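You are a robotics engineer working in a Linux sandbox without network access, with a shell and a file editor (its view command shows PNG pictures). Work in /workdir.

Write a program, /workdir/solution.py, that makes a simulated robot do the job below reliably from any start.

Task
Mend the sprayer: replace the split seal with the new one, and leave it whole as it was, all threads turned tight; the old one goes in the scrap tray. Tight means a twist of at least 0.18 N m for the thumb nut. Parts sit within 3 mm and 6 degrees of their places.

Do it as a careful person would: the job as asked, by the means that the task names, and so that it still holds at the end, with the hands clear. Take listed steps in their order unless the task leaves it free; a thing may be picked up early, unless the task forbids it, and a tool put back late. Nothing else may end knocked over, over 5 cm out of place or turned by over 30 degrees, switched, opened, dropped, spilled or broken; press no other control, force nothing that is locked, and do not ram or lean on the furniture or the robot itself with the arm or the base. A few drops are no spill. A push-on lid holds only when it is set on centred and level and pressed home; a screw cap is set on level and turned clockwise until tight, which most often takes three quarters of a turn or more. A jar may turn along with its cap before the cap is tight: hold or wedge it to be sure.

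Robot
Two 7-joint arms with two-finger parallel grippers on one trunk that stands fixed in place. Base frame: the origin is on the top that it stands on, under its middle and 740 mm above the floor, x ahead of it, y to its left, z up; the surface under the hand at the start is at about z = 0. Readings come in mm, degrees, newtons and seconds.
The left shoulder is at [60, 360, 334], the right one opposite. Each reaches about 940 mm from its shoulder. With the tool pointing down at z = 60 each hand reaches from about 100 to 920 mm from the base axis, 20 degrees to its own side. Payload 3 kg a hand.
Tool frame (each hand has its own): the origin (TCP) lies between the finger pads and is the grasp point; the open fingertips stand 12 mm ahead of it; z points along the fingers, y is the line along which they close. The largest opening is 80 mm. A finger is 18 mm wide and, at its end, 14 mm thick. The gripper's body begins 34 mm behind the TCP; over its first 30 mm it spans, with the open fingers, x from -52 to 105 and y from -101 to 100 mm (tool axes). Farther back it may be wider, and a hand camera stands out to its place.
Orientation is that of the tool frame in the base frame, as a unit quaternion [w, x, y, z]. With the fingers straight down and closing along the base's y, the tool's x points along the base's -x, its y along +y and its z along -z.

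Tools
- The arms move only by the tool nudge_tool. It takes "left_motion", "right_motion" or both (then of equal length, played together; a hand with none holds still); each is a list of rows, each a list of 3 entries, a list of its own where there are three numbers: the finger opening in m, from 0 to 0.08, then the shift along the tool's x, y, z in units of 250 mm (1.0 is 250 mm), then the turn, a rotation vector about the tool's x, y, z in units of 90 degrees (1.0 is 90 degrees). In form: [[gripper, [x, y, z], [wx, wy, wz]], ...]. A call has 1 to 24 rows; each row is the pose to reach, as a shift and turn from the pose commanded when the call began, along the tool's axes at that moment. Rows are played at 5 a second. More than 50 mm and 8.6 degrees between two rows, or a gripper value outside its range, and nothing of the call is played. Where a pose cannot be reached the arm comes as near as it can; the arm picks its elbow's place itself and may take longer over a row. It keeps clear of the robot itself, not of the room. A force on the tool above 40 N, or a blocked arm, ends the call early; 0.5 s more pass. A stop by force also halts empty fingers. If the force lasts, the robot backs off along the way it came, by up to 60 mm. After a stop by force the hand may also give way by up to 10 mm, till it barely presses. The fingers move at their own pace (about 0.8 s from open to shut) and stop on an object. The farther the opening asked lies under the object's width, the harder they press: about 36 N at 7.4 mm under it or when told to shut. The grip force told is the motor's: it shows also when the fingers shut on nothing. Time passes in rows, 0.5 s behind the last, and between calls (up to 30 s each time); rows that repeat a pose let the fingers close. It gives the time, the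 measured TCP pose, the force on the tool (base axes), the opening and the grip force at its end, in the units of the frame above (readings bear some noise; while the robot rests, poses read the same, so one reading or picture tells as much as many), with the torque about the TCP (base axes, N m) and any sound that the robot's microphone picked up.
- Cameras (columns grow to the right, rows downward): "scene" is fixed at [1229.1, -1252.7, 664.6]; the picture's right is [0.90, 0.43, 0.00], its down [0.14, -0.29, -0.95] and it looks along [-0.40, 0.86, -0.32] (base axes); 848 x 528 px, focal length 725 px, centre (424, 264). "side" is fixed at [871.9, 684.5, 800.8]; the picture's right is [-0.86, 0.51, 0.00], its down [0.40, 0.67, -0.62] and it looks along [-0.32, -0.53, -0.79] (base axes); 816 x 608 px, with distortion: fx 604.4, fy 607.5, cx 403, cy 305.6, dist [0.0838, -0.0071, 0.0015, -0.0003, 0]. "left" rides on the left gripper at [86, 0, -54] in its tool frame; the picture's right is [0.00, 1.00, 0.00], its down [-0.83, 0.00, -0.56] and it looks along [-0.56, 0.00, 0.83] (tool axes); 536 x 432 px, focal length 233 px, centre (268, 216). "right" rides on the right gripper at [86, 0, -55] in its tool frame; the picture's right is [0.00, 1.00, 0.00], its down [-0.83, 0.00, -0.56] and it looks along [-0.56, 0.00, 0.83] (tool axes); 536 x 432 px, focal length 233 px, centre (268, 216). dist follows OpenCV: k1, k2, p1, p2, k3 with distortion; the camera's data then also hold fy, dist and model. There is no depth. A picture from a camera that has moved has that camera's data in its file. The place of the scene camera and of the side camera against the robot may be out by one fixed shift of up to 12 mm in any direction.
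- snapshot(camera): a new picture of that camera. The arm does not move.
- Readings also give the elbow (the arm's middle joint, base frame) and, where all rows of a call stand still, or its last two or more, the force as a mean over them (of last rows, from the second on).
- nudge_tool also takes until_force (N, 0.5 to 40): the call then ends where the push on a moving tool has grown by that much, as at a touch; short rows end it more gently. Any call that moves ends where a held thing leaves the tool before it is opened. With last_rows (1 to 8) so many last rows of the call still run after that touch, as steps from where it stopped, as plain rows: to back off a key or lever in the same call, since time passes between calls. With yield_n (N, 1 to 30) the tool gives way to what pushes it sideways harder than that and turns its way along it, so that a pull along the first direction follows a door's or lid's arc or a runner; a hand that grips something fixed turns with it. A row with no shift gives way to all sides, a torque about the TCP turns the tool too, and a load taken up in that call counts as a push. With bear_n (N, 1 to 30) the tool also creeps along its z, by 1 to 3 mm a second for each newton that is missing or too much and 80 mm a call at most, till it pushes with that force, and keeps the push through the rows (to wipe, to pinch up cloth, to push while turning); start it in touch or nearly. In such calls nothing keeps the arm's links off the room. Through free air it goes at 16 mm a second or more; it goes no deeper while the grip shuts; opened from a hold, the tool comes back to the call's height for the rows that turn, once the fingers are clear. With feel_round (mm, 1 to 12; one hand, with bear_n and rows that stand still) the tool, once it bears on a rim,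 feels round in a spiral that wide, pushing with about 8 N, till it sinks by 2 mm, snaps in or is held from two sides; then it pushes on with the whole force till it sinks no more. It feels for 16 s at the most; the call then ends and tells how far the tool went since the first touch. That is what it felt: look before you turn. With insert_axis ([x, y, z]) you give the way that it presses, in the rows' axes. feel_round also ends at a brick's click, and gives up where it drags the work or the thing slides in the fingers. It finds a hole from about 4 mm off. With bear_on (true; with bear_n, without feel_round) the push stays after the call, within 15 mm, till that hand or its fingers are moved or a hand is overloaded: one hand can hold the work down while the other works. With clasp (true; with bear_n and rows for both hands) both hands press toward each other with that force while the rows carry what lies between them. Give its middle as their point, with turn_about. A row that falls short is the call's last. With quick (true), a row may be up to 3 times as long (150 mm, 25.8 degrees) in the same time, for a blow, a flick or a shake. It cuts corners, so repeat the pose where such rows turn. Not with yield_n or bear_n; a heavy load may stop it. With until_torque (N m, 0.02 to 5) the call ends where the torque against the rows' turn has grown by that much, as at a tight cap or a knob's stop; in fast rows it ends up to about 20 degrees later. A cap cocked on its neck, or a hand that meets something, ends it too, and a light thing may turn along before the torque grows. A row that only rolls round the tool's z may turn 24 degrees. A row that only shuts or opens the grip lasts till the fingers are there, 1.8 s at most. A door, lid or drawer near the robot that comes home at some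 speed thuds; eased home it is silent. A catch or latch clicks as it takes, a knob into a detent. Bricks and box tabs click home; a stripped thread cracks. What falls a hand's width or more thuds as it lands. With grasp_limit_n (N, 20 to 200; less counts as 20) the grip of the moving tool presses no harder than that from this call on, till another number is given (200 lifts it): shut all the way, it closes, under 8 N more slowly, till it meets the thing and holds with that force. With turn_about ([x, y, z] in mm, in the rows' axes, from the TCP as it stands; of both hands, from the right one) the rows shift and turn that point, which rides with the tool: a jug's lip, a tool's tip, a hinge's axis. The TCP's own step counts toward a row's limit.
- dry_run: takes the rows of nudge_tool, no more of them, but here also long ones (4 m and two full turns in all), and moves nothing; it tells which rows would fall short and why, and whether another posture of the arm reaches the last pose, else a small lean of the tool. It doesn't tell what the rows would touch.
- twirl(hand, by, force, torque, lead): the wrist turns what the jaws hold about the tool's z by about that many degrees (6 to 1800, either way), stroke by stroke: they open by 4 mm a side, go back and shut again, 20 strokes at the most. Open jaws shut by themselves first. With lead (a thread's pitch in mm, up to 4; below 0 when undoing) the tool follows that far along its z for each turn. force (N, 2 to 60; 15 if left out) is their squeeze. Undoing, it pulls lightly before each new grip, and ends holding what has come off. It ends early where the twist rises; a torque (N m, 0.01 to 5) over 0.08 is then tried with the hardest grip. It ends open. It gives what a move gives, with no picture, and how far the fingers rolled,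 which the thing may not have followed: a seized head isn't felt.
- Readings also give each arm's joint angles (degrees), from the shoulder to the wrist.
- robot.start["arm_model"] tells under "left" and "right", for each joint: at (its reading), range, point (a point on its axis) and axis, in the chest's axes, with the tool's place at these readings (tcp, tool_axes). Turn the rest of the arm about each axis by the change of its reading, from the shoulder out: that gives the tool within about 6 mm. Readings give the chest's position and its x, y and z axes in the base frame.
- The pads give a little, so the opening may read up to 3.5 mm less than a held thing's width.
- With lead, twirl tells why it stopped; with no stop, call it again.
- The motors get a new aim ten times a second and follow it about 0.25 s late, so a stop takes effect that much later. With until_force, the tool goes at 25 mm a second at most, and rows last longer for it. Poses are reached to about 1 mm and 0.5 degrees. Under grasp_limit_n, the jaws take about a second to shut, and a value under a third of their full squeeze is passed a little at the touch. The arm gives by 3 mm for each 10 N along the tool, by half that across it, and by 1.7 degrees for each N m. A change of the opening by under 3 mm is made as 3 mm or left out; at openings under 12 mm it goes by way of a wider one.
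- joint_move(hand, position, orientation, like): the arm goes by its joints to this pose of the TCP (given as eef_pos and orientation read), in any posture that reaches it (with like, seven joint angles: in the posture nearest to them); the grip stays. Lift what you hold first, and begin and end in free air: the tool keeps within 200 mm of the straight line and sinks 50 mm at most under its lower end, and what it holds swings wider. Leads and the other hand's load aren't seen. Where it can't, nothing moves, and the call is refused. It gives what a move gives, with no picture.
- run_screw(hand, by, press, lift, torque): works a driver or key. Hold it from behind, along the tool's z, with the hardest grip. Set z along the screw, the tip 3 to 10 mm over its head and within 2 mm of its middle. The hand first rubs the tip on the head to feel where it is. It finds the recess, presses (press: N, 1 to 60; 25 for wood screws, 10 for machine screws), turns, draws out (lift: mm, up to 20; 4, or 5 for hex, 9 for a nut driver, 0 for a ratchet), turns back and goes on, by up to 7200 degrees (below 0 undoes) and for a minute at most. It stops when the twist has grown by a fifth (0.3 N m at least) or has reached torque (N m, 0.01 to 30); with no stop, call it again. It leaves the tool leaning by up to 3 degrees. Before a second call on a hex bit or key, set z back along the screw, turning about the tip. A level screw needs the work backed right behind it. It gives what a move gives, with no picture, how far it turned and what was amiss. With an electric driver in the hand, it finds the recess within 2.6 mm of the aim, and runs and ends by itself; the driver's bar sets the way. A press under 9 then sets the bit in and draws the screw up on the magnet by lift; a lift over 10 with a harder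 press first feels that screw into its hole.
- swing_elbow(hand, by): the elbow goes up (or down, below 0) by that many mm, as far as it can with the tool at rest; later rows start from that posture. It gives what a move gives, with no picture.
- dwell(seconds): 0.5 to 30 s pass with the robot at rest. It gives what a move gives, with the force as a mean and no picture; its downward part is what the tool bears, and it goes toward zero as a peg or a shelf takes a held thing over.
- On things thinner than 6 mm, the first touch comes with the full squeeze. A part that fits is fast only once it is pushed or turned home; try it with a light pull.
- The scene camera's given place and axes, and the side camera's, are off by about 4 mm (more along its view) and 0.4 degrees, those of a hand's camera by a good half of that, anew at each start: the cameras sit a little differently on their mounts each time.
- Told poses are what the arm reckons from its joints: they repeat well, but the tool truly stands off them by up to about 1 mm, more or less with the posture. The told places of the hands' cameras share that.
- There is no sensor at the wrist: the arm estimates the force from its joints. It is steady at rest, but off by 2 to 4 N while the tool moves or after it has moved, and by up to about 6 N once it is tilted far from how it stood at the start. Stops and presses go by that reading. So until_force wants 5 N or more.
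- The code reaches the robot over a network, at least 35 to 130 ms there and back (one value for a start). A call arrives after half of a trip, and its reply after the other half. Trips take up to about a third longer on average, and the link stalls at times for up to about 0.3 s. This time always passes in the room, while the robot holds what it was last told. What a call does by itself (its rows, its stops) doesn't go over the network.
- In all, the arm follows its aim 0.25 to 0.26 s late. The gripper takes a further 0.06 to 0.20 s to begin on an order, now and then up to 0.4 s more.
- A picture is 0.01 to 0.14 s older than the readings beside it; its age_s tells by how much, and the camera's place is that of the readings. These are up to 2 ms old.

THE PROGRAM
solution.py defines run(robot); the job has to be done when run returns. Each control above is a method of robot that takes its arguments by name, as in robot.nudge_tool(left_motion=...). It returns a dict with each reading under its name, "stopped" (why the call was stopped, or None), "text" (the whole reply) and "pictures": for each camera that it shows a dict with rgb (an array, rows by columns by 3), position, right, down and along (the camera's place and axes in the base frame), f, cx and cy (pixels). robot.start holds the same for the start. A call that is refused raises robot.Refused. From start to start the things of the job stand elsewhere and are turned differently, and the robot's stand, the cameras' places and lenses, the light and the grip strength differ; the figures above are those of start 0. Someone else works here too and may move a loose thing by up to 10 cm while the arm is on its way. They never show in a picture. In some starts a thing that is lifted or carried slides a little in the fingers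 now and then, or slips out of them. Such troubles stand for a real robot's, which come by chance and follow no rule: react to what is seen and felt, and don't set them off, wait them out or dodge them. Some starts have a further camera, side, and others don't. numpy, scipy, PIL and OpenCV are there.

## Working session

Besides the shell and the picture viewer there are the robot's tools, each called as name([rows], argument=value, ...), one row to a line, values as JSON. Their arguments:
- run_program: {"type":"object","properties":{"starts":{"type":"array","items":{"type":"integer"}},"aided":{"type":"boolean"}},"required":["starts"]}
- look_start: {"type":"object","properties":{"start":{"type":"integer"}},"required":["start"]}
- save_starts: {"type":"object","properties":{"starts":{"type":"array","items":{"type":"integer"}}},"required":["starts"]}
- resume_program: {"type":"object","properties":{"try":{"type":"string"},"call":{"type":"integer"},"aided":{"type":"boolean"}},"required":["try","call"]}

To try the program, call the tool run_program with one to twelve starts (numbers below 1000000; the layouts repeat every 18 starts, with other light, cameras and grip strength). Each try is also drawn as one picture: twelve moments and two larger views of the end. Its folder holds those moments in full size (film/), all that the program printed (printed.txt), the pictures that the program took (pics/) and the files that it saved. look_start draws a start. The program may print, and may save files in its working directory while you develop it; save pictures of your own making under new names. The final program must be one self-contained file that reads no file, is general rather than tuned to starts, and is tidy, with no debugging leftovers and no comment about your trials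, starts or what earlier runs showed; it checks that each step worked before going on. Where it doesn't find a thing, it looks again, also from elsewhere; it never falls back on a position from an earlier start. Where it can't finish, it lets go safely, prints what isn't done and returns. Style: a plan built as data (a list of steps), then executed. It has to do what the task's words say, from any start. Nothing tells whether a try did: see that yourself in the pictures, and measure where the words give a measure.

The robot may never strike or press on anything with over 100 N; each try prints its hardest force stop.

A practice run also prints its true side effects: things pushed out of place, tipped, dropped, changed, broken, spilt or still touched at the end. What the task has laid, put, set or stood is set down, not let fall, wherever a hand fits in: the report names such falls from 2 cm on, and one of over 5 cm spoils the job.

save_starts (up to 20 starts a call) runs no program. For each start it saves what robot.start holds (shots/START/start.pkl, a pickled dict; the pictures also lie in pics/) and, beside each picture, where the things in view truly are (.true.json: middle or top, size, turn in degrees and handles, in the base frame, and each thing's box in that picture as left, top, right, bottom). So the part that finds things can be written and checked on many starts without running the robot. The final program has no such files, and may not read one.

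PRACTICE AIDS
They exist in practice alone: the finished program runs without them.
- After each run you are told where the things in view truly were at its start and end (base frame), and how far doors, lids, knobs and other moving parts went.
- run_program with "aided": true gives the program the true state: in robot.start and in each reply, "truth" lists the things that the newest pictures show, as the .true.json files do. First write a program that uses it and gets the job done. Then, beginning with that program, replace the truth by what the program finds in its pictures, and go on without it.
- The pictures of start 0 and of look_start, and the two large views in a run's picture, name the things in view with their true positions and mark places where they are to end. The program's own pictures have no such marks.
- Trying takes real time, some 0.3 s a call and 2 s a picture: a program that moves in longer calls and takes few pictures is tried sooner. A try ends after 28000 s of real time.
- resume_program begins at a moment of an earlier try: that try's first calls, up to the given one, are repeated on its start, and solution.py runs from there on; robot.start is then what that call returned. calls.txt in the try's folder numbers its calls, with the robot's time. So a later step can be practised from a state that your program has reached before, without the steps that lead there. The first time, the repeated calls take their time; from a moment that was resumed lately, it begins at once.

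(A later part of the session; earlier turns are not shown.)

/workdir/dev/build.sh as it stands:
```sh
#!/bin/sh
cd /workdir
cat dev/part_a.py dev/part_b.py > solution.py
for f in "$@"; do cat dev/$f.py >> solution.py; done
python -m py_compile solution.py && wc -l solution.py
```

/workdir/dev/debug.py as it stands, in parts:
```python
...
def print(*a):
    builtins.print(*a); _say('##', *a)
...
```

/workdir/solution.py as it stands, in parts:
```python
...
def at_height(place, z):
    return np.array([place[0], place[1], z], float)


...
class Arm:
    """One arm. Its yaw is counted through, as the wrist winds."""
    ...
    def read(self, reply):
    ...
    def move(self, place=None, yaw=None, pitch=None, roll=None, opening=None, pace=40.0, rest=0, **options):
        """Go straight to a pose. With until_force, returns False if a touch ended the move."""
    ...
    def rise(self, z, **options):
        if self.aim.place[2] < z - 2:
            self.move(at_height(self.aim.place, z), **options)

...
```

View /workdir/runs/041_start2001/film.png

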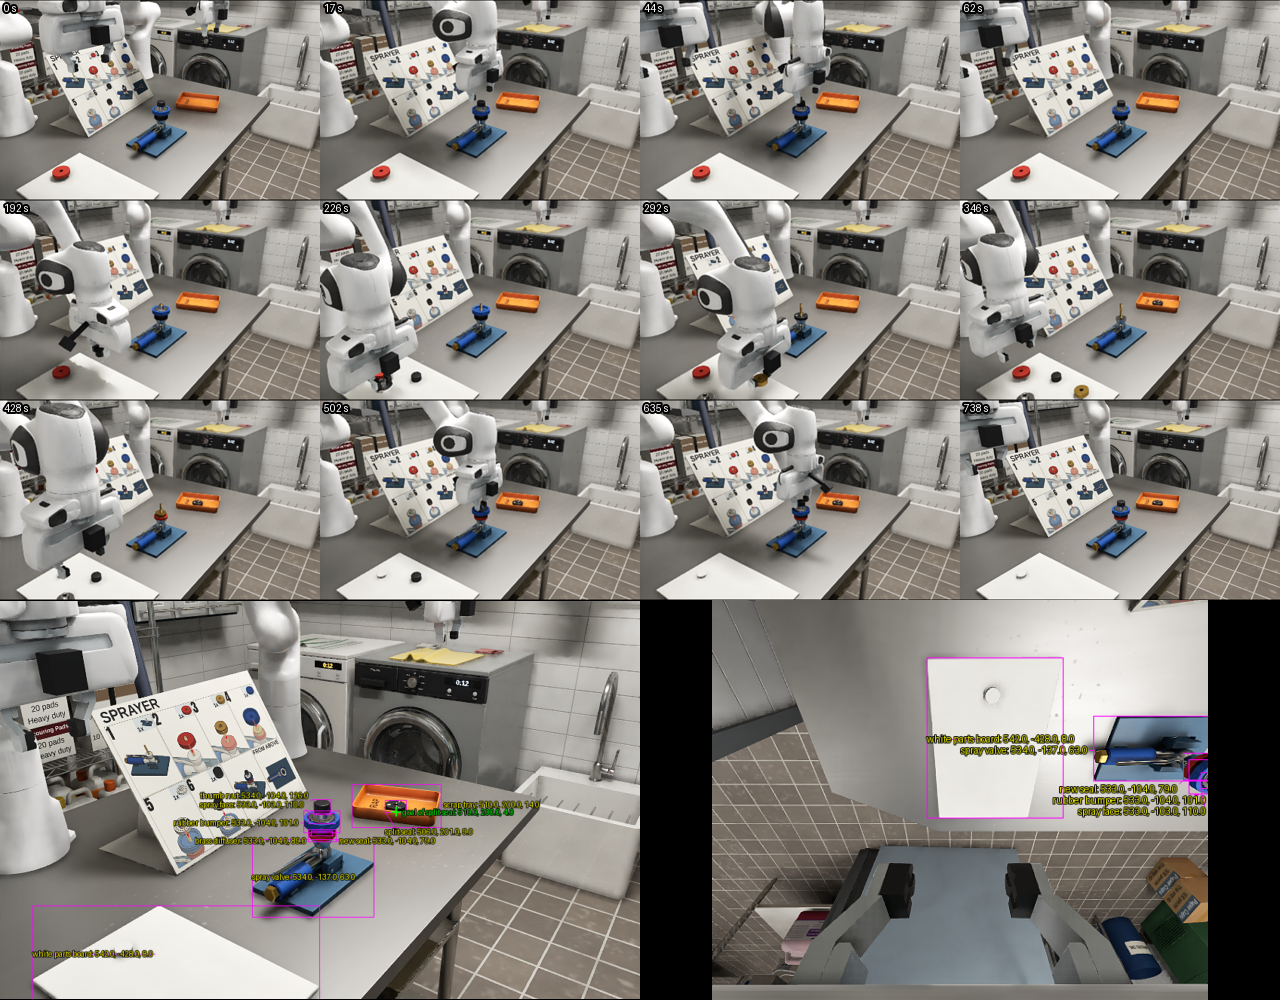

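run_program(starts=[2016,2035,2054,2092,2111,2130,2149,2168,2187,2206,2225])

```text
start 2016: the program ran to its end; ended at 757 s after 372 calls; force stops 0; side effects: none; picture: runs/042_start2016/film.png
truly, at the start (base frame, mm): spray valve middle [572.0, 91.0, 63.0], turned 88.0 degrees; new seal middle [469.0, -197.0, 21.0], turned 88.0 degrees; brass diffuser middle [573.0, 125.0, 89.0], turned 88.0 degrees; rubber bumper middle [573.0, 125.0, 101.0], turned 88.0 degrees; spray face middle [573.0, 125.0, 110.0], turned 88.0 degrees; thumb nut middle [573.0, 125.0, 126.0], turned 88.0 degrees; split seal middle [573.0, 125.0, 80.0], turned 88.0 degrees; spray scrap top [589.0, 416.0, 4.0], turned 62.0 degrees; scrap tray middle [589.0, 416.0, 14.0], turned 62.0 degrees; white parts board middle [569.0, -199.0, 8.0], turned 88.0 degrees
truly, at the end (base frame, mm): spray valve middle [572.0, 91.0, 63.0], turned 89.0 degrees; new seal middle [572.0, 125.0, 79.0], turned 88.0 degrees; brass diffuser middle [572.0, 124.0, 89.0], turned 88.0 degrees; rubber bumper middle [572.0, 125.0, 101.0], turned 80.0 degrees; spray face middle [572.0, 125.0, 110.0], turned 87.0 degrees; thumb nut middle [572.0, 125.0, 126.0], turned 33.0 degrees; split seal middle [586.0, 417.0, 9.0], turned 89.0 degrees; spray scrap top [589.0, 416.0, 4.0], turned 62.0 degrees; scrap tray middle [589.0, 416.0, 14.0], turned 62.0 degrees; white parts board middle [569.0, -199.0, 8.0], turned 88.0 degrees
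put on the bumper: the bumper is no longer where it was
Done: the sprayer has its new seal, the thumb nut is tight, the old seal is in the tray.

start 2035: the program ran to its end; ended at 776 s after 368 calls; force stops 0; side effects: none; picture: runs/042_start2035/film.png
truly, at the start (base frame, mm): spray valve middle [528.0, -46.0, 63.0], turned 90.0 degrees; new seal middle [430.0, -336.0, 21.0], turned 90.0 degrees; brass diffuser middle [528.0, -13.0, 89.0], turned 90.0 degrees; rubber bumper middle [528.0, -13.0, 101.0], turned 90.0 degrees; spray face middle [528.0, -13.0, 110.0], turned 90.0 degrees; thumb nut middle [528.0, -13.0, 126.0], turned 90.0 degrees; split seal middle [528.0, -13.0, 80.0], turned 90.0 degrees; spray scrap top [588.0, 260.0, 4.0], turned 90.0 degrees; scrap tray middle [588.0, 260.0, 14.0], turned 90.0 degrees; white parts board middle [530.0, -337.0, 8.0], turned 90.0 degrees; sprayer leaflet middle [223.0, 22.0, 133.0], turned 88.0 degrees
truly, at the end (base frame, mm): spray valve middle [527.0, -46.0, 63.0], turned 90.0 degrees; new seal middle [527.0, -12.0, 79.0], turned 89.0 degrees; brass diffuser middle [527.0, -13.0, 89.0], turned 89.0 degrees; rubber bumper middle [527.0, -12.0, 101.0], turned 88.0 degrees; spray face middle [527.0, -12.0, 110.0], turned 89.0 degrees; thumb nut middle [527.0, -13.0, 126.0], turned 44.0 degrees; split seal middle [586.0, 261.0, 9.0], turned 90.0 degrees; spray scrap top [588.0, 260.0, 4.0], turned 90.0 degrees; white parts board middle [530.0, -337.0, 8.0], turned 90.0 degrees; scrap tray middle [588.0, 260.0, 14.0], turned 90.0 degrees
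Done: the sprayer has its new seal, the thumb nut is tight, the old seal is in the tray.

start 2054: the program ran to its end; ended at 765 s after 373 calls; force stops 0; side effects: none; picture: runs/042_start2054/film.png
truly, at the start (base frame, mm): spray valve middle [517.0, -39.0, 63.0], turned 95.0 degrees; new seal middle [449.0, -337.0, 21.0], turned 95.0 degrees; brass diffuser middle [514.0, -6.0, 89.0], turned 95.0 degrees; rubber bumper middle [514.0, -6.0, 101.0], turned 95.0 degrees; spray face middle [514.0, -6.0, 110.0], turned 95.0 degrees; thumb nut middle [514.0, -6.0, 126.0], turned 95.0 degrees; split seal middle [514.0, -6.0, 80.0], turned 95.0 degrees; spray scrap top [568.0, 226.0, 4.0], turned 80.0 degrees; scrap tray middle [568.0, 226.0, 14.0], turned 80.0 degrees; white parts board middle [548.0, -328.0, 8.0], turned 95.0 degrees; sprayer leaflet middle [200.0, 81.0, 133.0], turned 93.0 degrees
truly, at the end (base frame, mm): spray valve middle [517.0, -39.0, 63.0], turned 95.0 degrees; new seal middle [513.0, -6.0, 79.0], turned 95.0 degrees; brass diffuser middle [513.0, -5.0, 89.0], turned 95.0 degrees; rubber bumper middle [513.0, -6.0, 101.0], turned 97.0 degrees; spray face middle [513.0, -6.0, 110.0], turned 97.0 degrees; thumb nut middle [514.0, -6.0, 126.0], turned 53.0 degrees; split seal middle [567.0, 226.0, 9.0], turned 96.0 degrees; spray scrap top [569.0, 225.0, 4.0], turned 80.0 degrees; white parts board middle [548.0, -328.0, 8.0], turned 95.0 degrees; scrap tray middle [569.0, 225.0, 14.0], turned 80.0 degrees
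put on the spray face: the spray face is no longer where it was
Done: the sprayer has its new seal, the thumb nut is tight, the old seal is in the tray.

start 2092: the program ran to its end; ended at 750 s after 359 calls; force stops 0; side effects: none; picture: runs/042_start2092/film.png
truly, at the start (base frame, mm): spray valve middle [539.0, 54.0, 63.0], turned 85.0 degrees; new seal middle [419.0, -228.0, 21.0], turned 85.0 degrees; brass diffuser middle [542.0, 87.0, 89.0], turned 85.0 degrees; rubber bumper middle [542.0, 87.0, 101.0], turned 85.0 degrees; spray face middle [542.0, 87.0, 110.0], turned 85.0 degrees; thumb nut middle [542.0, 87.0, 126.0], turned 85.0 degrees; split seal middle [542.0, 87.0, 80.0], turned 85.0 degrees; spray scrap top [585.0, 371.0, 4.0], turned 123.0 degrees; scrap tray middle [585.0, 371.0, 14.0], turned 123.0 degrees; white parts board middle [519.0, -236.0, 8.0], turned 85.0 degrees
truly, at the end (base frame, mm): spray valve middle [539.0, 54.0, 63.0], turned 85.0 degrees; new seal middle [541.0, 87.0, 79.0], turned 84.0 degrees; brass diffuser middle [541.0, 87.0, 89.0], turned 84.0 degrees; rubber bumper middle [541.0, 87.0, 101.0], turned 84.0 degrees; spray face middle [541.0, 87.0, 110.0], turned 83.0 degrees; thumb nut middle [542.0, 87.0, 126.0], turned 35.0 degrees; split seal middle [583.0, 370.0, 9.0], turned 85.0 degrees; spray scrap top [585.0, 371.0, 4.0], turned 123.0 degrees; scrap tray middle [585.0, 371.0, 14.0], turned 123.0 degrees; white parts board middle [519.0, -236.0, 8.0], turned 85.0 degrees
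Done: the sprayer has its new seal, the thumb nut is tight, the old seal is in the tray.

start 2111: the program ran to its end; ended at 739 s after 357 calls; force stops 0; side effects: none; picture: runs/042_start2111/film.png
truly, at the start (base frame, mm): spray valve middle [556.0, 111.0, 63.0], turned 89.0 degrees; new seal middle [455.0, -177.0, 21.0], turned 89.0 degrees; brass diffuser middle [557.0, 145.0, 89.0], turned 89.0 degrees; rubber bumper middle [557.0, 145.0, 101.0], turned 89.0 degrees; spray face middle [557.0, 145.0, 110.0], turned 89.0 degrees; thumb nut middle [557.0, 145.0, 126.0], turned 89.0 degrees; split seal middle [557.0, 145.0, 80.0], turned 89.0 degrees; spray scrap top [566.0, 372.0, 4.0], turned 89.0 degrees; scrap tray middle [566.0, 372.0, 14.0], turned 89.0 degrees; white parts board middle [555.0, -179.0, 8.0], turned 89.0 degrees; sprayer leaflet middle [202.0, 48.0, 133.0], turned 83.0 degrees
truly, at the end (base frame, mm): spray valve middle [556.0, 112.0, 63.0], turned 89.0 degrees; new seal middle [557.0, 145.0, 79.0], turned 89.0 degrees; brass diffuser middle [556.0, 145.0, 89.0], turned 88.0 degrees; rubber bumper middle [556.0, 145.0, 101.0], turned 88.0 degrees; spray face middle [556.0, 145.0, 110.0], turned 87.0 degrees; thumb nut middle [557.0, 145.0, 126.0], turned 42.0 degrees; split seal middle [565.0, 370.0, 9.0], turned 89.0 degrees; spray scrap top [566.0, 371.0, 4.0], turned 89.0 degrees; scrap tray middle [566.0, 371.0, 14.0], turned 89.0 degrees
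Done: the sprayer has its new seal, the thumb nut is tight, the old seal is in the tray.

start 2130: the program ran to its end; ended at 813 s after 375 calls; force stops 0; side effects: none; picture: runs/042_start2130/film.png
truly, at the start (base frame, mm): spray valve middle [524.0, 46.0, 63.0], turned 86.0 degrees; new seal middle [408.0, -237.0, 21.0], turned 86.0 degrees; brass diffuser middle [527.0, 79.0, 89.0], turned 86.0 degrees; rubber bumper middle [527.0, 79.0, 101.0], turned 86.0 degrees; spray face middle [527.0, 79.0, 110.0], turned 86.0 degrees; thumb nut middle [527.0, 79.0, 126.0], turned 86.0 degrees; split seal middle [527.0, 79.0, 80.0], turned 86.0 degrees; spray scrap top [473.0, 258.0, 4.0], turned 78.0 degrees; scrap tray middle [473.0, 258.0, 14.0], turned 78.0 degrees; white parts board middle [508.0, -244.0, 8.0], turned 86.0 degrees
truly, at the end (base frame, mm): spray valve middle [524.0, 46.0, 63.0], turned 86.0 degrees; new seal middle [527.0, 79.0, 79.0], turned 120.0 degrees; brass diffuser middle [527.0, 79.0, 89.0], turned 86.0 degrees; rubber bumper middle [527.0, 80.0, 101.0], turned 84.0 degrees; spray face middle [527.0, 79.0, 110.0], turned 83.0 degrees; thumb nut middle [527.0, 80.0, 126.0], turned -17.0 degrees; split seal middle [471.0, 259.0, 9.0], turned 86.0 degrees; spray scrap top [473.0, 258.0, 4.0], turned 78.0 degrees; scrap tray middle [473.0, 258.0, 14.0], turned 78.0 degrees; white parts board middle [508.0, -244.0, 8.0], turned 86.0 degrees
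put on the diffuser: the diffuser is no longer where it was
Done: the sprayer has its new seal, the thumb nut is tight, the old seal is in the tray.

start 2149: the program ran to its end; ended at 779 s after 389 calls; force stops 0; side effects: none; picture: runs/042_start2149/film.png
truly, at the start (base frame, mm): spray valve middle [540.0, 9.0, 63.0], turned 86.0 degrees; new seal middle [424.0, -274.0, 21.0], turned 86.0 degrees; brass diffuser middle [542.0, 42.0, 89.0], turned 86.0 degrees; rubber bumper middle [542.0, 42.0, 101.0], turned 86.0 degrees; spray face middle [542.0, 42.0, 110.0], turned 86.0 degrees; thumb nut middle [542.0, 42.0, 126.0], turned 86.0 degrees; split seal middle [542.0, 42.0, 80.0], turned 86.0 degrees; spray scrap top [499.0, 252.0, 4.0], turned 71.0 degrees; scrap tray middle [499.0, 252.0, 14.0], turned 71.0 degrees; white parts board middle [524.0, -281.0, 8.0], turned 86.0 degrees
truly, at the end (base frame, mm): spray valve middle [540.0, 9.0, 63.0], turned 86.0 degrees; new seal middle [543.0, 42.0, 79.0], turned 85.0 degrees; brass diffuser middle [542.0, 43.0, 89.0], turned 81.0 degrees; rubber bumper middle [543.0, 42.0, 101.0], turned 74.0 degrees; spray face middle [543.0, 42.0, 110.0], turned 84.0 degrees; thumb nut middle [542.0, 43.0, 126.0], turned 42.0 degrees; split seal middle [499.0, 254.0, 9.0], turned 86.0 degrees; spray scrap top [499.0, 252.0, 4.0], turned 71.0 degrees; white parts board middle [524.0, -281.0, 8.0], turned 86.0 degrees; scrap tray middle [499.0, 252.0, 14.0], turned 71.0 degrees
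Done: the sprayer has its new seal, the thumb nut is tight, the old seal is in the tray.

start 2168: the program ran to its end; ended at 755 s after 375 calls; force stops 0; side effects: none; picture: runs/042_start2168/film.png
truly, at the start (base frame, mm): spray valve middle [582.0, 8.0, 63.0], turned 85.0 degrees; new seal middle [462.0, -273.0, 21.0], turned 85.0 degrees; brass diffuser middle [585.0, 41.0, 89.0], turned 85.0 degrees; rubber bumper middle [585.0, 41.0, 101.0], turned 85.0 degrees; spray face middle [585.0, 41.0, 110.0], turned 85.0 degrees; thumb nut middle [585.0, 41.0, 126.0], turned 85.0 degrees; split seal middle [585.0, 41.0, 80.0], turned 85.0 degrees; spray scrap top [554.0, 278.0, 4.0], turned 107.0 degrees; scrap tray middle [554.0, 278.0, 14.0], turned 107.0 degrees; sprayer leaflet middle [208.0, 42.0, 133.0], turned 97.0 degrees; white parts board middle [561.0, -282.0, 8.0], turned 85.0 degrees
truly, at the end (base frame, mm): spray valve middle [582.0, 8.0, 63.0], turned 85.0 degrees; new seal middle [586.0, 41.0, 80.0], turned 84.0 degrees; brass diffuser middle [585.0, 41.0, 89.0], turned 84.0 degrees; rubber bumper middle [585.0, 42.0, 101.0], turned 83.0 degrees; spray face middle [585.0, 41.0, 110.0], turned 83.0 degrees; thumb nut middle [585.0, 42.0, 126.0], turned 37.0 degrees; split seal middle [555.0, 277.0, 9.0], turned 84.0 degrees; spray scrap top [555.0, 278.0, 4.0], turned 107.0 degrees; scrap tray middle [555.0, 278.0, 14.0], turned 107.0 degrees; white parts board middle [561.0, -282.0, 8.0], turned 85.0 degrees
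Done: the sprayer has its new seal, the thumb nut is tight, the old seal is in the tray.

start 2187: the program ran to its end; ended at 749 s after 359 calls; force stops 0; side effects: none; picture: runs/042_start2187/film.png
truly, at the start (base frame, mm): spray valve middle [486.0, 110.0, 63.0], turned 94.0 degrees; new seal middle [411.0, -186.0, 21.0], turned 94.0 degrees; brass diffuser middle [484.0, 143.0, 89.0], turned 94.0 degrees; rubber bumper middle [484.0, 143.0, 101.0], turned 94.0 degrees; spray face middle [484.0, 143.0, 110.0], turned 94.0 degrees; thumb nut middle [484.0, 143.0, 126.0], turned 94.0 degrees; split seal middle [484.0, 143.0, 80.0], turned 94.0 degrees; spray scrap top [528.0, 459.0, 4.0], turned 85.0 degrees; scrap tray middle [528.0, 459.0, 14.0], turned 85.0 degrees; white parts board middle [510.0, -180.0, 8.0], turned 94.0 degrees
truly, at the end (base frame, mm): spray valve middle [486.0, 110.0, 63.0], turned 94.0 degrees; new seal middle [484.0, 143.0, 79.0], turned 129.0 degrees; brass diffuser middle [484.0, 143.0, 89.0], turned 93.0 degrees; rubber bumper middle [485.0, 143.0, 101.0], turned 93.0 degrees; spray face middle [485.0, 143.0, 110.0], turned 92.0 degrees; thumb nut middle [484.0, 143.0, 126.0], turned 52.0 degrees; split seal middle [529.0, 458.0, 9.0], turned 94.0 degrees; spray scrap top [528.0, 459.0, 4.0], turned 85.0 degrees; scrap tray middle [528.0, 459.0, 14.0], turned 85.0 degrees; white parts board middle [511.0, -180.0, 8.0], turned 94.0 degrees
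Done: the sprayer has its new seal, the thumb nut is tight, the old seal is in the tray.

start 2206: the program ran to its end; ended at 786 s after 384 calls; force stops 0; side effects: none; picture: runs/042_start2206/film.png
truly, at the start (base frame, mm): spray valve middle [513.0, 53.0, 63.0], turned 90.0 degrees; new seal middle [420.0, -238.0, 21.0], turned 90.0 degrees; brass diffuser middle [513.0, 87.0, 89.0], turned 90.0 degrees; rubber bumper middle [513.0, 87.0, 101.0], turned 90.0 degrees; spray face middle [513.0, 87.0, 110.0], turned 90.0 degrees; thumb nut middle [513.0, 87.0, 126.0], turned 90.0 degrees; split seal middle [513.0, 87.0, 80.0], turned 90.0 degrees; spray scrap top [511.0, 339.0, 4.0], turned 76.0 degrees; white parts board middle [520.0, -237.0, 8.0], turned 90.0 degrees; scrap tray middle [511.0, 339.0, 14.0], turned 76.0 degrees
truly, at the end (base frame, mm): spray valve middle [513.0, 53.0, 63.0], turned 90.0 degrees; new seal middle [512.0, 87.0, 79.0], turned 90.0 degrees; brass diffuser middle [512.0, 87.0, 89.0], turned 89.0 degrees; rubber bumper middle [512.0, 87.0, 101.0], turned 99.0 degrees; spray face middle [512.0, 87.0, 110.0], turned 88.0 degrees; thumb nut middle [513.0, 87.0, 126.0], turned 43.0 degrees; split seal middle [511.0, 338.0, 9.0], turned 91.0 degrees; spray scrap top [511.0, 339.0, 4.0], turned 76.0 degrees; scrap tray middle [511.0, 339.0, 14.0], turned 76.0 degrees; white parts board middle [520.0, -237.0, 8.0], turned 90.0 degrees
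put on the bumper: the bumper is no longer where it was
Done: the sprayer has its new seal, the thumb nut is tight, the old seal is in the tray.

start 2225: the program ran to its end; ended at 782 s after 367 calls; force stops 0; side effects: none; picture: runs/042_start2225/film.png
truly, at the start (base frame, mm): spray valve middle [533.0, 8.0, 63.0], turned 94.0 degrees; new seal middle [461.0, -289.0, 21.0], turned 94.0 degrees; brass diffuser middle [530.0, 41.0, 89.0], turned 94.0 degrees; rubber bumper middle [530.0, 41.0, 101.0], turned 94.0 degrees; spray face middle [530.0, 41.0, 110.0], turned 94.0 degrees; thumb nut middle [530.0, 41.0, 126.0], turned 94.0 degrees; split seal middle [530.0, 41.0, 80.0], turned 94.0 degrees; spray scrap top [607.0, 311.0, 4.0], turned 62.0 degrees; scrap tray middle [607.0, 311.0, 14.0], turned 62.0 degrees; white parts board middle [560.0, -281.0, 8.0], turned 94.0 degrees
truly, at the end (base frame, mm): spray valve middle [532.0, 8.0, 63.0], turned 95.0 degrees; new seal middle [529.0, 41.0, 79.0], turned 94.0 degrees; brass diffuser middle [529.0, 41.0, 89.0], turned 93.0 degrees; rubber bumper middle [529.0, 41.0, 101.0], turned 92.0 degrees; spray face middle [529.0, 41.0, 110.0], turned 93.0 degrees; thumb nut middle [529.0, 41.0, 126.0], turned 52.0 degrees; split seal middle [608.0, 310.0, 9.0], turned 95.0 degrees; spray scrap top [608.0, 311.0, 4.0], turned 62.0 degrees; scrap tray middle [608.0, 311.0, 14.0], turned 62.0 degrees; white parts board middle [560.0, -282.0, 8.0], turned 94.0 degrees
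Done: the sprayer has its new seal, the thumb nut is tight, the old seal is in the tray.
```

run_program(starts=[2244,2263,2282,2301,2320,2339,3000,3019,3038,3057,3076,3095])

```text
start 2244: the program ran to its end; ended at 845 s after 411 calls; force stops 0; side effects: none; picture: runs/043_start2244/film.png
truly, at the start (base frame, mm): spray valve middle [527.0, -48.0, 63.0], turned 86.0 degrees; new seal middle [413.0, -331.0, 21.0], turned 86.0 degrees; brass diffuser middle [530.0, -14.0, 89.0], turned 86.0 degrees; rubber bumper middle [530.0, -14.0, 101.0], turned 86.0 degrees; spray face middle [530.0, -14.0, 110.0], turned 86.0 degrees; thumb nut middle [530.0, -14.0, 126.0], turned 86.0 degrees; split seal middle [530.0, -14.0, 80.0], turned 86.0 degrees; spray scrap top [570.0, 331.0, 4.0], turned 108.0 degrees; scrap tray middle [570.0, 331.0, 14.0], turned 108.0 degrees; white parts board middle [513.0, -338.0, 8.0], turned 86.0 degrees
truly, at the end (base frame, mm): spray valve middle [527.0, -48.0, 63.0], turned 86.0 degrees; new seal middle [529.0, -14.0, 79.0], turned 71.0 degrees; brass diffuser middle [529.0, -14.0, 89.0], turned 95.0 degrees; rubber bumper middle [529.0, -14.0, 101.0], turned 85.0 degrees; spray face middle [529.0, -14.0, 110.0], turned 85.0 degrees; thumb nut middle [530.0, -14.0, 126.0], turned 44.0 degrees; split seal middle [568.0, 330.0, 9.0], turned 86.0 degrees; spray scrap top [569.0, 331.0, 4.0], turned 108.0 degrees; white parts board middle [513.0, -338.0, 8.0], turned 86.0 degrees; scrap tray middle [569.0, 331.0, 14.0], turned 108.0 degrees
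Done: the sprayer has its new seal, the thumb nut is tight, the old seal is in the tray.

start 2263: the program ran to its end; ended at 733 s after 359 calls; force stops 0; side effects: none; picture: runs/043_start2263/film.png
truly, at the start (base frame, mm): spray valve middle [556.0, 43.0, 63.0], turned 79.0 degrees; new seal middle [405.0, -223.0, 21.0], turned 79.0 degrees; brass diffuser middle [562.0, 75.0, 89.0], turned 79.0 degrees; rubber bumper middle [562.0, 75.0, 101.0], turned 79.0 degrees; spray face middle [562.0, 75.0, 110.0], turned 79.0 degrees; thumb nut middle [562.0, 75.0, 126.0], turned 79.0 degrees; split seal middle [562.0, 75.0, 80.0], turned 79.0 degrees; spray scrap top [581.0, 335.0, 4.0], turned 97.0 degrees; scrap tray middle [581.0, 335.0, 14.0], turned 97.0 degrees; white parts board middle [503.0, -243.0, 8.0], turned 79.0 degrees; sprayer leaflet middle [161.0, 16.0, 133.0], turned 90.0 degrees
truly, at the end (base frame, mm): spray valve middle [556.0, 43.0, 63.0], turned 79.0 degrees; new seal middle [562.0, 75.0, 79.0], turned 123.0 degrees; brass diffuser middle [562.0, 76.0, 89.0], turned 78.0 degrees; rubber bumper middle [562.0, 76.0, 101.0], turned 77.0 degrees; spray face middle [562.0, 76.0, 110.0], turned 77.0 degrees; thumb nut middle [562.0, 76.0, 126.0], turned 32.0 degrees; split seal middle [580.0, 336.0, 9.0], turned 78.0 degrees; spray scrap top [581.0, 335.0, 4.0], turned 97.0 degrees; scrap tray middle [581.0, 335.0, 14.0], turned 97.0 degrees; white parts board middle [503.0, -243.0, 8.0], turned 79.0 degrees
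Done: the sprayer has its new seal, the thumb nut is tight, the old seal is in the tray.

start 2282: the program ran to its end; ended at 738 s after 359 calls; force stops 0; side effects: none; picture: runs/043_start2282/film.png
truly, at the start (base frame, mm): spray valve middle [541.0, 50.0, 63.0], turned 81.0 degrees; new seal middle [401.0, -221.0, 21.0], turned 81.0 degrees; brass diffuser middle [547.0, 83.0, 89.0], turned 81.0 degrees; rubber bumper middle [547.0, 83.0, 101.0], turned 81.0 degrees; spray face middle [547.0, 83.0, 110.0], turned 81.0 degrees; thumb nut middle [547.0, 83.0, 126.0], turned 81.0 degrees; split seal middle [547.0, 83.0, 80.0], turned 81.0 degrees; spray scrap top [560.0, 325.0, 4.0], turned 65.0 degrees; scrap tray middle [560.0, 325.0, 14.0], turned 65.0 degrees; white parts board middle [500.0, -237.0, 8.0], turned 81.0 degrees; sprayer leaflet middle [174.0, 14.0, 133.0], turned 94.0 degrees
truly, at the end (base frame, mm): spray valve middle [541.0, 50.0, 63.0], turned 81.0 degrees; new seal middle [547.0, 83.0, 79.0], turned 126.0 degrees; brass diffuser middle [546.0, 83.0, 89.0], turned 79.0 degrees; rubber bumper middle [547.0, 83.0, 101.0], turned 78.0 degrees; spray face middle [547.0, 83.0, 110.0], turned 73.0 degrees; thumb nut middle [547.0, 83.0, 126.0], turned 31.0 degrees; split seal middle [559.0, 324.0, 9.0], turned 80.0 degrees; spray scrap top [560.0, 325.0, 4.0], turned 65.0 degrees; scrap tray middle [560.0, 325.0, 14.0], turned 65.0 degrees; white parts board middle [500.0, -237.0, 8.0], turned 81.0 degrees
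Done: the sprayer has its new seal, the thumb nut is tight, the old seal is in the tray.

start 2301: the program ran to its end; ended at 745 s after 359 calls; force stops 0; side effects: none; picture: runs/043_start2301/film.png
truly, at the start (base frame, mm): spray valve middle [542.0, -42.0, 63.0], turned 89.0 degrees; new seal middle [440.0, -330.0, 21.0], turned 89.0 degrees; brass diffuser middle [543.0, -9.0, 89.0], turned 89.0 degrees; rubber bumper middle [543.0, -9.0, 101.0], turned 89.0 degrees; spray face middle [543.0, -9.0, 110.0], turned 89.0 degrees; thumb nut middle [543.0, -9.0, 126.0], turned 89.0 degrees; split seal middle [543.0, -9.0, 80.0], turned 89.0 degrees; spray scrap top [595.0, 246.0, 4.0], turned 125.0 degrees; scrap tray middle [595.0, 246.0, 14.0], turned 125.0 degrees; white parts board middle [540.0, -333.0, 8.0], turned 89.0 degrees
truly, at the end (base frame, mm): spray valve middle [542.0, -42.0, 63.0], turned 89.0 degrees; new seal middle [542.0, -8.0, 79.0], turned 89.0 degrees; brass diffuser middle [542.0, -8.0, 89.0], turned 88.0 degrees; rubber bumper middle [543.0, -9.0, 101.0], turned 88.0 degrees; spray face middle [542.0, -9.0, 110.0], turned 88.0 degrees; thumb nut middle [543.0, -8.0, 126.0], turned 45.0 degrees; split seal middle [596.0, 245.0, 9.0], turned 89.0 degrees; spray scrap top [595.0, 246.0, 4.0], turned 125.0 degrees; white parts board middle [540.0, -333.0, 8.0], turned 89.0 degrees; scrap tray middle [595.0, 246.0, 14.0], turned 125.0 degrees
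Done: the sprayer has its new seal, the thumb nut is tight, the old seal is in the tray.

start 2320: the program ran to its end; ended at 880 s after 436 calls; force stops 0; side effects: none; picture: runs/043_start2320/film.png
truly, at the start (base frame, mm): spray valve middle [506.0, -28.0, 63.0], turned 90.0 degrees; new seal middle [411.0, -318.0, 21.0], turned 90.0 degrees; brass diffuser middle [506.0, 6.0, 89.0], turned 90.0 degrees; rubber bumper middle [506.0, 6.0, 101.0], turned 90.0 degrees; spray face middle [506.0, 6.0, 110.0], turned 90.0 degrees; thumb nut middle [506.0, 6.0, 126.0], turned 90.0 degrees; split seal middle [506.0, 6.0, 80.0], turned 90.0 degrees; spray scrap top [560.0, 266.0, 4.0], turned 93.0 degrees; scrap tray middle [560.0, 266.0, 14.0], turned 93.0 degrees; white parts board middle [511.0, -318.0, 8.0], turned 90.0 degrees
truly, at the end (base frame, mm): spray valve middle [506.0, -27.0, 63.0], turned 90.0 degrees; new seal middle [505.0, 6.0, 79.0], turned 75.0 degrees; brass diffuser middle [506.0, 6.0, 89.0], turned 92.0 degrees; rubber bumper middle [506.0, 6.0, 101.0], turned 90.0 degrees; spray face middle [506.0, 6.0, 110.0], turned 89.0 degrees; thumb nut middle [506.0, 6.0, 126.0], turned 167.0 degrees; split seal middle [560.0, 265.0, 9.0], turned 96.0 degrees; spray scrap top [560.0, 266.0, 4.0], turned 93.0 degrees; white parts board middle [511.0, -318.0, 8.0], turned 90.0 degrees; scrap tray middle [560.0, 266.0, 14.0], turned 93.0 degrees
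put on the diffuser: the diffuser is no longer where it was
screw the thumb nut tight: the thumb nut slipped out of the fingers
Done: the sprayer has its new seal, the thumb nut is tight, the old seal is in the tray.

start 2339: the program ran to its end; ended at 811 s after 367 calls; force stops 0; side effects: none; picture: runs/043_start2339/film.png
truly, at the start (base frame, mm): spray valve middle [495.0, -20.0, 63.0], turned 93.0 degrees; new seal middle [417.0, -316.0, 21.0], turned 93.0 degrees; brass diffuser middle [494.0, 13.0, 89.0], turned 93.0 degrees; rubber bumper middle [494.0, 13.0, 101.0], turned 93.0 degrees; spray face middle [494.0, 13.0, 110.0], turned 93.0 degrees; thumb nut middle [494.0, 13.0, 126.0], turned 93.0 degrees; split seal middle [494.0, 13.0, 80.0], turned 93.0 degrees; spray scrap top [614.0, 217.0, 4.0], turned 104.0 degrees; scrap tray middle [614.0, 217.0, 14.0], turned 104.0 degrees; white parts board middle [517.0, -310.0, 8.0], turned 93.0 degrees
truly, at the end (base frame, mm): spray valve middle [495.0, -20.0, 63.0], turned 93.0 degrees; new seal middle [494.0, 13.0, 79.0], turned 76.0 degrees; brass diffuser middle [493.0, 14.0, 89.0], turned 92.0 degrees; rubber bumper middle [493.0, 13.0, 101.0], turned 91.0 degrees; spray face middle [493.0, 13.0, 110.0], turned 90.0 degrees; thumb nut middle [494.0, 14.0, 126.0], turned 53.0 degrees; split seal middle [616.0, 217.0, 9.0], turned 94.0 degrees; spray scrap top [614.0, 217.0, 4.0], turned 104.0 degrees; white parts board middle [517.0, -310.0, 8.0], turned 93.0 degrees; scrap tray middle [614.0, 217.0, 14.0], turned 104.0 degrees
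Done: the sprayer has its new seal, the thumb nut is tight, the old seal is in the tray.

start 3000: the program ran to its end; ended at 774 s after 359 calls; force stops 0; side effects: none; picture: runs/043_start3000/film.png
truly, at the start (base frame, mm): spray valve middle [527.0, -48.0, 63.0], turned 86.0 degrees; new seal middle [413.0, -331.0, 21.0], turned 86.0 degrees; brass diffuser middle [530.0, -14.0, 89.0], turned 86.0 degrees; rubber bumper middle [530.0, -14.0, 101.0], turned 86.0 degrees; spray face middle [530.0, -14.0, 110.0], turned 86.0 degrees; thumb nut middle [530.0, -14.0, 126.0], turned 86.0 degrees; split seal middle [530.0, -14.0, 80.0], turned 86.0 degrees; spray scrap top [570.0, 331.0, 4.0], turned 108.0 degrees; scrap tray middle [570.0, 331.0, 14.0], turned 108.0 degrees; white parts board middle [513.0, -338.0, 8.0], turned 86.0 degrees
truly, at the end (base frame, mm): spray valve middle [527.0, -48.0, 63.0], turned 86.0 degrees; new seal middle [530.0, -14.0, 79.0], turned 72.0 degrees; brass diffuser middle [529.0, -14.0, 89.0], turned 86.0 degrees; rubber bumper middle [529.0, -14.0, 101.0], turned 85.0 degrees; spray face middle [529.0, -14.0, 110.0], turned 84.0 degrees; thumb nut middle [530.0, -14.0, 126.0], turned 31.0 degrees; split seal middle [571.0, 330.0, 9.0], turned 85.0 degrees; spray scrap top [570.0, 331.0, 4.0], turned 108.0 degrees; white parts board middle [513.0, -338.0, 8.0], turned 86.0 degrees; scrap tray middle [570.0, 331.0, 14.0], turned 108.0 degrees
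Done: the sprayer has its new seal, the thumb nut is tight, the old seal is in the tray.

start 3019: the program ran to its end; ended at 776 s after 387 calls; force stops 0; side effects: none; picture: runs/043_start3019/film.png
truly, at the start (base frame, mm): spray valve middle [556.0, 43.0, 63.0], turned 79.0 degrees; new seal middle [405.0, -223.0, 21.0], turned 79.0 degrees; brass diffuser middle [562.0, 75.0, 89.0], turned 79.0 degrees; rubber bumper middle [562.0, 75.0, 101.0], turned 79.0 degrees; spray face middle [562.0, 75.0, 110.0], turned 79.0 degrees; thumb nut middle [562.0, 75.0, 126.0], turned 79.0 degrees; split seal middle [562.0, 75.0, 80.0], turned 79.0 degrees; spray scrap top [581.0, 335.0, 4.0], turned 97.0 degrees; scrap tray middle [581.0, 335.0, 14.0], turned 97.0 degrees; white parts board middle [503.0, -243.0, 8.0], turned 79.0 degrees
truly, at the end (base frame, mm): spray valve middle [556.0, 43.0, 63.0], turned 79.0 degrees; new seal middle [562.0, 75.0, 79.0], turned 123.0 degrees; brass diffuser middle [563.0, 75.0, 89.0], turned 73.0 degrees; rubber bumper middle [563.0, 75.0, 101.0], turned 73.0 degrees; spray face middle [563.0, 75.0, 110.0], turned 72.0 degrees; thumb nut middle [562.0, 75.0, 126.0], turned 30.0 degrees; split seal middle [580.0, 336.0, 9.0], turned 77.0 degrees; spray scrap top [580.0, 335.0, 4.0], turned 97.0 degrees; scrap tray middle [580.0, 335.0, 14.0], turned 97.0 degrees; white parts board middle [503.0, -243.0, 8.0], turned 79.0 degrees
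put on the spray face: the spray face slipped out of the fingers
Done: the sprayer has its new seal, the thumb nut is tight, the old seal is in the tray.

start 3038: the program ran to its end; ended at 769 s after 368 calls; force stops 0; side effects: none; picture: runs/043_start3038/film.png
truly, at the start (base frame, mm): spray valve middle [541.0, 50.0, 63.0], turned 81.0 degrees; new seal middle [401.0, -221.0, 21.0], turned 81.0 degrees; brass diffuser middle [547.0, 83.0, 89.0], turned 81.0 degrees; rubber bumper middle [547.0, 83.0, 101.0], turned 81.0 degrees; spray face middle [547.0, 83.0, 110.0], turned 81.0 degrees; thumb nut middle [547.0, 83.0, 126.0], turned 81.0 degrees; split seal middle [547.0, 83.0, 80.0], turned 81.0 degrees; spray scrap top [560.0, 325.0, 4.0], turned 65.0 degrees; scrap tray middle [560.0, 325.0, 14.0], turned 65.0 degrees; white parts board middle [500.0, -237.0, 8.0], turned 81.0 degrees
truly, at the end (base frame, mm): spray valve middle [541.0, 50.0, 63.0], turned 81.0 degrees; new seal middle [547.0, 83.0, 79.0], turned 125.0 degrees; brass diffuser middle [547.0, 83.0, 89.0], turned 79.0 degrees; rubber bumper middle [547.0, 84.0, 101.0], turned 78.0 degrees; spray face middle [547.0, 83.0, 110.0], turned 78.0 degrees; thumb nut middle [547.0, 83.0, 126.0], turned 31.0 degrees; split seal middle [559.0, 326.0, 9.0], turned 80.0 degrees; spray scrap top [560.0, 325.0, 4.0], turned 65.0 degrees; scrap tray middle [560.0, 325.0, 14.0], turned 65.0 degrees; white parts board middle [500.0, -237.0, 8.0], turned 81.0 degrees
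Done: the sprayer has its new seal, the thumb nut is tight, the old seal is in the tray.

start 3057: the program ran to its end; ended at 804 s after 368 calls; force stops 0; side effects: none; picture: runs/043_start3057/film.png
truly, at the start (base frame, mm): spray valve middle [542.0, -42.0, 63.0], turned 89.0 degrees; new seal middle [440.0, -330.0, 21.0], turned 89.0 degrees; brass diffuser middle [543.0, -9.0, 89.0], turned 89.0 degrees; rubber bumper middle [543.0, -9.0, 101.0], turned 89.0 degrees; spray face middle [543.0, -9.0, 110.0], turned 89.0 degrees; thumb nut middle [543.0, -9.0, 126.0], turned 89.0 degrees; split seal middle [543.0, -9.0, 80.0], turned 89.0 degrees; spray scrap top [595.0, 246.0, 4.0], turned 125.0 degrees; white parts board middle [540.0, -333.0, 8.0], turned 89.0 degrees; scrap tray middle [595.0, 246.0, 14.0], turned 125.0 degrees; sprayer leaflet middle [230.0, 55.0, 133.0], turned 88.0 degrees
truly, at the end (base frame, mm): spray valve middle [542.0, -42.0, 63.0], turned 89.0 degrees; new seal middle [542.0, -8.0, 79.0], turned 87.0 degrees; brass diffuser middle [542.0, -8.0, 89.0], turned 87.0 degrees; rubber bumper middle [542.0, -9.0, 101.0], turned 86.0 degrees; spray face middle [542.0, -9.0, 110.0], turned 86.0 degrees; thumb nut middle [543.0, -8.0, 126.0], turned 41.0 degrees; split seal middle [596.0, 247.0, 9.0], turned 89.0 degrees; spray scrap top [595.0, 246.0, 4.0], turned 125.0 degrees; white parts board middle [540.0, -333.0, 8.0], turned 89.0 degrees; scrap tray middle [595.0, 246.0, 14.0], turned 125.0 degrees
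Done: the sprayer has its new seal, the thumb nut is tight, the old seal is in the tray.

start 3076: the program ran to its end; ended at 798 s after 395 calls; force stops 0; side effects: none; picture: runs/043_start3076/film.png
truly, at the start (base frame, mm): spray valve middle [506.0, -28.0, 63.0], turned 90.0 degrees; new seal middle [411.0, -318.0, 21.0], turned 90.0 degrees; brass diffuser middle [506.0, 6.0, 89.0], turned 90.0 degrees; rubber bumper middle [506.0, 6.0, 101.0], turned 90.0 degrees; spray face middle [506.0, 6.0, 110.0], turned 90.0 degrees; thumb nut middle [506.0, 6.0, 126.0], turned 90.0 degrees; split seal middle [506.0, 6.0, 80.0], turned 90.0 degrees; spray scrap top [560.0, 266.0, 4.0], turned 93.0 degrees; scrap tray middle [560.0, 266.0, 14.0], turned 93.0 degrees; white parts board middle [511.0, -318.0, 8.0], turned 90.0 degrees
truly, at the end (base frame, mm): spray valve middle [507.0, -27.0, 63.0], turned 90.0 degrees; new seal middle [507.0, 6.0, 79.0], turned 74.0 degrees; brass diffuser middle [507.0, 6.0, 89.0], turned 50.0 degrees; rubber bumper middle [507.0, 6.0, 101.0], turned 89.0 degrees; spray face middle [507.0, 6.0, 110.0], turned 89.0 degrees; thumb nut middle [506.0, 6.0, 126.0], turned 29.0 degrees; split seal middle [559.0, 265.0, 9.0], turned 90.0 degrees; spray scrap top [560.0, 266.0, 4.0], turned 93.0 degrees; white parts board middle [511.0, -318.0, 8.0], turned 90.0 degrees; scrap tray middle [560.0, 266.0, 14.0], turned 93.0 degrees
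take off the diffuser: the diffuser slipped out of the fingers
Done: the sprayer has its new seal, the thumb nut is tight, the old seal is in the tray.

start 3095: the program ran to its end; ended at 805 s after 383 calls; force stops 0; side effects: none; picture: runs/043_start3095/film.png
truly, at the start (base frame, mm): spray valve middle [495.0, -20.0, 63.0], turned 93.0 degrees; new seal middle [417.0, -316.0, 21.0], turned 93.0 degrees; brass diffuser middle [494.0, 13.0, 89.0], turned 93.0 degrees; rubber bumper middle [494.0, 13.0, 101.0], turned 93.0 degrees; spray face middle [494.0, 13.0, 110.0], turned 93.0 degrees; thumb nut middle [494.0, 13.0, 126.0], turned 93.0 degrees; split seal middle [494.0, 13.0, 80.0], turned 93.0 degrees; spray scrap top [614.0, 217.0, 4.0], turned 104.0 degrees; scrap tray middle [614.0, 217.0, 14.0], turned 104.0 degrees; white parts board middle [517.0, -310.0, 8.0], turned 93.0 degrees
truly, at the end (base frame, mm): spray valve middle [495.0, -20.0, 63.0], turned 93.0 degrees; new seal middle [493.0, 13.0, 80.0], turned 68.0 degrees; brass diffuser middle [493.0, 13.0, 89.0], turned 92.0 degrees; rubber bumper middle [493.0, 13.0, 101.0], turned 92.0 degrees; spray face middle [493.0, 13.0, 110.0], turned 92.0 degrees; thumb nut middle [493.0, 13.0, 126.0], turned 20.0 degrees; split seal middle [616.0, 218.0, 9.0], turned 99.0 degrees; spray scrap top [614.0, 217.0, 4.0], turned 104.0 degrees; white parts board middle [517.0, -310.0, 8.0], turned 93.0 degrees; scrap tray middle [614.0, 217.0, 14.0], turned 104.0 degrees
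screw the thumb nut tight: the thumb nut slipped out of the fingers
Done: the sprayer has its new seal, the thumb nut is tight, the old seal is in the tray.
```

```bash
cd /workdir; cmp solution.py dev/clean_v2.py && echo same; tail -1 runs/043_start2320/calls.txt; tail -1 runs/042_start2130/calls.txt; cat > dev/x1.py <<'E'


def run(robot):
    arm = Arm(robot, 'right', {})
    stem = np.array([506.0, 6.0, 0]) if robot.start['time_s'] > 850 else np.array([527.0, 80.0, 0])
    arm.move(at_height(stem, 200), 60, opening=44)
    arm.move(at_height(stem, 133.5), pace=10, rest=1)
    arm.move(opening=0, rest=5, grasp_limit_n=45)
    m0 = robot.dwell(seconds=1)['right_moment'][2]
    out = []
    for k in range(8):
        r = robot.nudge_tool(right_motion=[[0, [0, 0, 0], [0, 0, 0.4 / 90]]] * 3)
        arm.read(r); m = r['right_moment'][2] - m0
        out.append((round(60 - arm.yaw, 1), round(m, 2)))
        if abs(m) > 0.26: break
    print('turn, torque', [(float(a), float(b)) for a, b in out])
    arm.aim = arm.tool; arm.move(opening=44, rest=2); arm.rise(200)
E
dev/build.sh x1
```

```text
same
436 880.1 s nudge_tool
375 813.0 s nudge_tool
1387 solution.py
```

resume_program(try="043_start2320", call=436, aided=true)

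```text
start 2320: the program ran to its end; ended at 897 s after 9 calls; force stops 0; side effects: none; picture: runs/044_start2320/film.png
truly, at the start (base frame, mm): spray valve middle [506.0, -28.0, 63.0], turned 90.0 degrees; new seal middle [411.0, -318.0, 21.0], turned 90.0 degrees; brass diffuser middle [506.0, 6.0, 89.0], turned 90.0 degrees; rubber bumper middle [506.0, 6.0, 101.0], turned 90.0 degrees; spray face middle [506.0, 6.0, 110.0], turned 90.0 degrees; thumb nut middle [506.0, 6.0, 126.0], turned 90.0 degrees; split seal middle [506.0, 6.0, 80.0], turned 90.0 degrees; spray scrap top [560.0, 266.0, 4.0], turned 93.0 degrees; scrap tray middle [560.0, 266.0, 14.0], turned 93.0 degrees; white parts board middle [511.0, -318.0, 8.0], turned 90.0 degrees
truly, at the end (base frame, mm): spray valve middle [506.0, -27.0, 63.0], turned 90.0 degrees; new seal middle [505.0, 6.0, 79.0], turned 75.0 degrees; brass diffuser middle [506.0, 6.0, 89.0], turned 92.0 degrees; rubber bumper middle [506.0, 6.0, 101.0], turned 89.0 degrees; spray face middle [506.0, 6.0, 110.0], turned 89.0 degrees; thumb nut middle [506.0, 6.0, 126.0], turned 166.0 degrees; split seal middle [560.0, 265.0, 9.0], turned 96.0 degrees; spray scrap top [560.0, 266.0, 4.0], turned 93.0 degrees; sprayer leaflet middle [205.0, 59.0, 133.0], turned 83.0 degrees; scrap tray middle [560.0, 266.0, 14.0], turned 93.0 degrees; white parts board middle [511.0, -318.0, 8.0], turned 90.0 degrees
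turn, torque [(0.5, 0.09), (0.9, 0.14), (1.3, 0.28)]
```

resume_program(try="042_start2130", call=375, aided=true)

```text
start 2130: the program ran to its end; ended at 835 s after 14 calls; force stops 0; side effects: none; picture: runs/045_start2130/film.png
truly, at the start (base frame, mm): spray valve middle [524.0, 46.0, 63.0], turned 86.0 degrees; new seal middle [408.0, -237.0, 21.0], turned 86.0 degrees; brass diffuser middle [527.0, 79.0, 89.0], turned 86.0 degrees; rubber bumper middle [527.0, 79.0, 101.0], turned 86.0 degrees; spray face middle [527.0, 79.0, 110.0], turned 86.0 degrees; thumb nut middle [527.0, 79.0, 126.0], turned 86.0 degrees; split seal middle [527.0, 79.0, 80.0], turned 86.0 degrees; spray scrap top [473.0, 258.0, 4.0], turned 78.0 degrees; scrap tray middle [473.0, 258.0, 14.0], turned 78.0 degrees; white parts board middle [508.0, -244.0, 8.0], turned 86.0 degrees
truly, at the end (base frame, mm): spray valve middle [524.0, 46.0, 63.0], turned 86.0 degrees; new seal middle [527.0, 79.0, 79.0], turned 119.0 degrees; brass diffuser middle [527.0, 79.0, 89.0], turned 85.0 degrees; rubber bumper middle [527.0, 80.0, 101.0], turned 83.0 degrees; spray face middle [527.0, 79.0, 110.0], turned 82.0 degrees; thumb nut middle [527.0, 80.0, 126.0], turned -19.0 degrees; split seal middle [471.0, 259.0, 9.0], turned 86.0 degrees; spray scrap top [473.0, 258.0, 4.0], turned 78.0 degrees; scrap tray middle [473.0, 258.0, 14.0], turned 78.0 degrees; sprayer leaflet middle [185.0, 25.0, 133.0], turned 91.0 degrees; white parts board middle [508.0, -244.0, 8.0], turned 86.0 degrees
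turn, torque [(0.4, -0.01), (0.7, 0.06), (1.1, 0.05), (1.5, 0.04), (1.8, 0.01), (2.2, 0.13), (2.6, -0.06), (2.9, 0.13)]
```

```bash
cd /workdir; dev/build.sh; cmp solution.py dev/clean_v2.py && echo restored
```

```text
1370 solution.py
restored
```

```bash
cd /workdir; cat > dev/x1.py <<'E'


def run(robot):
    arm = Arm(robot, 'right', {})
    stem = np.array([527.0, 80.0, 0])
    arm.move(at_height(stem, 200), 60, opening=44)
    arm.move(at_height(stem, 133.5), pace=10, rest=1)
    m0 = robot.dwell(seconds=2)['right_moment'][2]
    arm.move(opening=0, rest=5, grasp_limit_n=45)
    r = robot.dwell(seconds=2); arm.read(r); y0 = arm.yaw
    print('free', m0, 'shut', r['right_moment'][2], 'yaw', round(y0, 1))
    out = []
    for k in range(8):
        robot.nudge_tool(right_motion=[[0, [0, 0, 0], [0, 0, 1.5 / 90]]] * 2)
        r = robot.dwell(seconds=1); arm.read(r); m = r['right_moment'][2] - m0
        out.append((round(y0 - arm.yaw, 1), round(m, 2)))
    print('turn, torque', [(float(a), float(b)) for a, b in out])
    arm.aim = arm.tool; arm.move(opening=44, rest=2)
    print('free again', robot.dwell(seconds=2)['right_moment'][2] - m0)
    arm.rise(200)
E
dev/build.sh x1; for r in 042_start2130 042_start2092; do grep twirl runs/$r/calls.txt | awk '{printf "%s ", $2}'; echo; done
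```

```text
1390 solution.py
145.5 192.7 608.8 623.8 638.5 653.2 668.1 682.6 697.3 712.1 727.0 751.9 769.5 779.4 796.5 
138.2 184.9 559.2 573.9 588.5 603.1 617.8 632.4 647.0 662.0 676.6 706.0 718.5 734.2 
```

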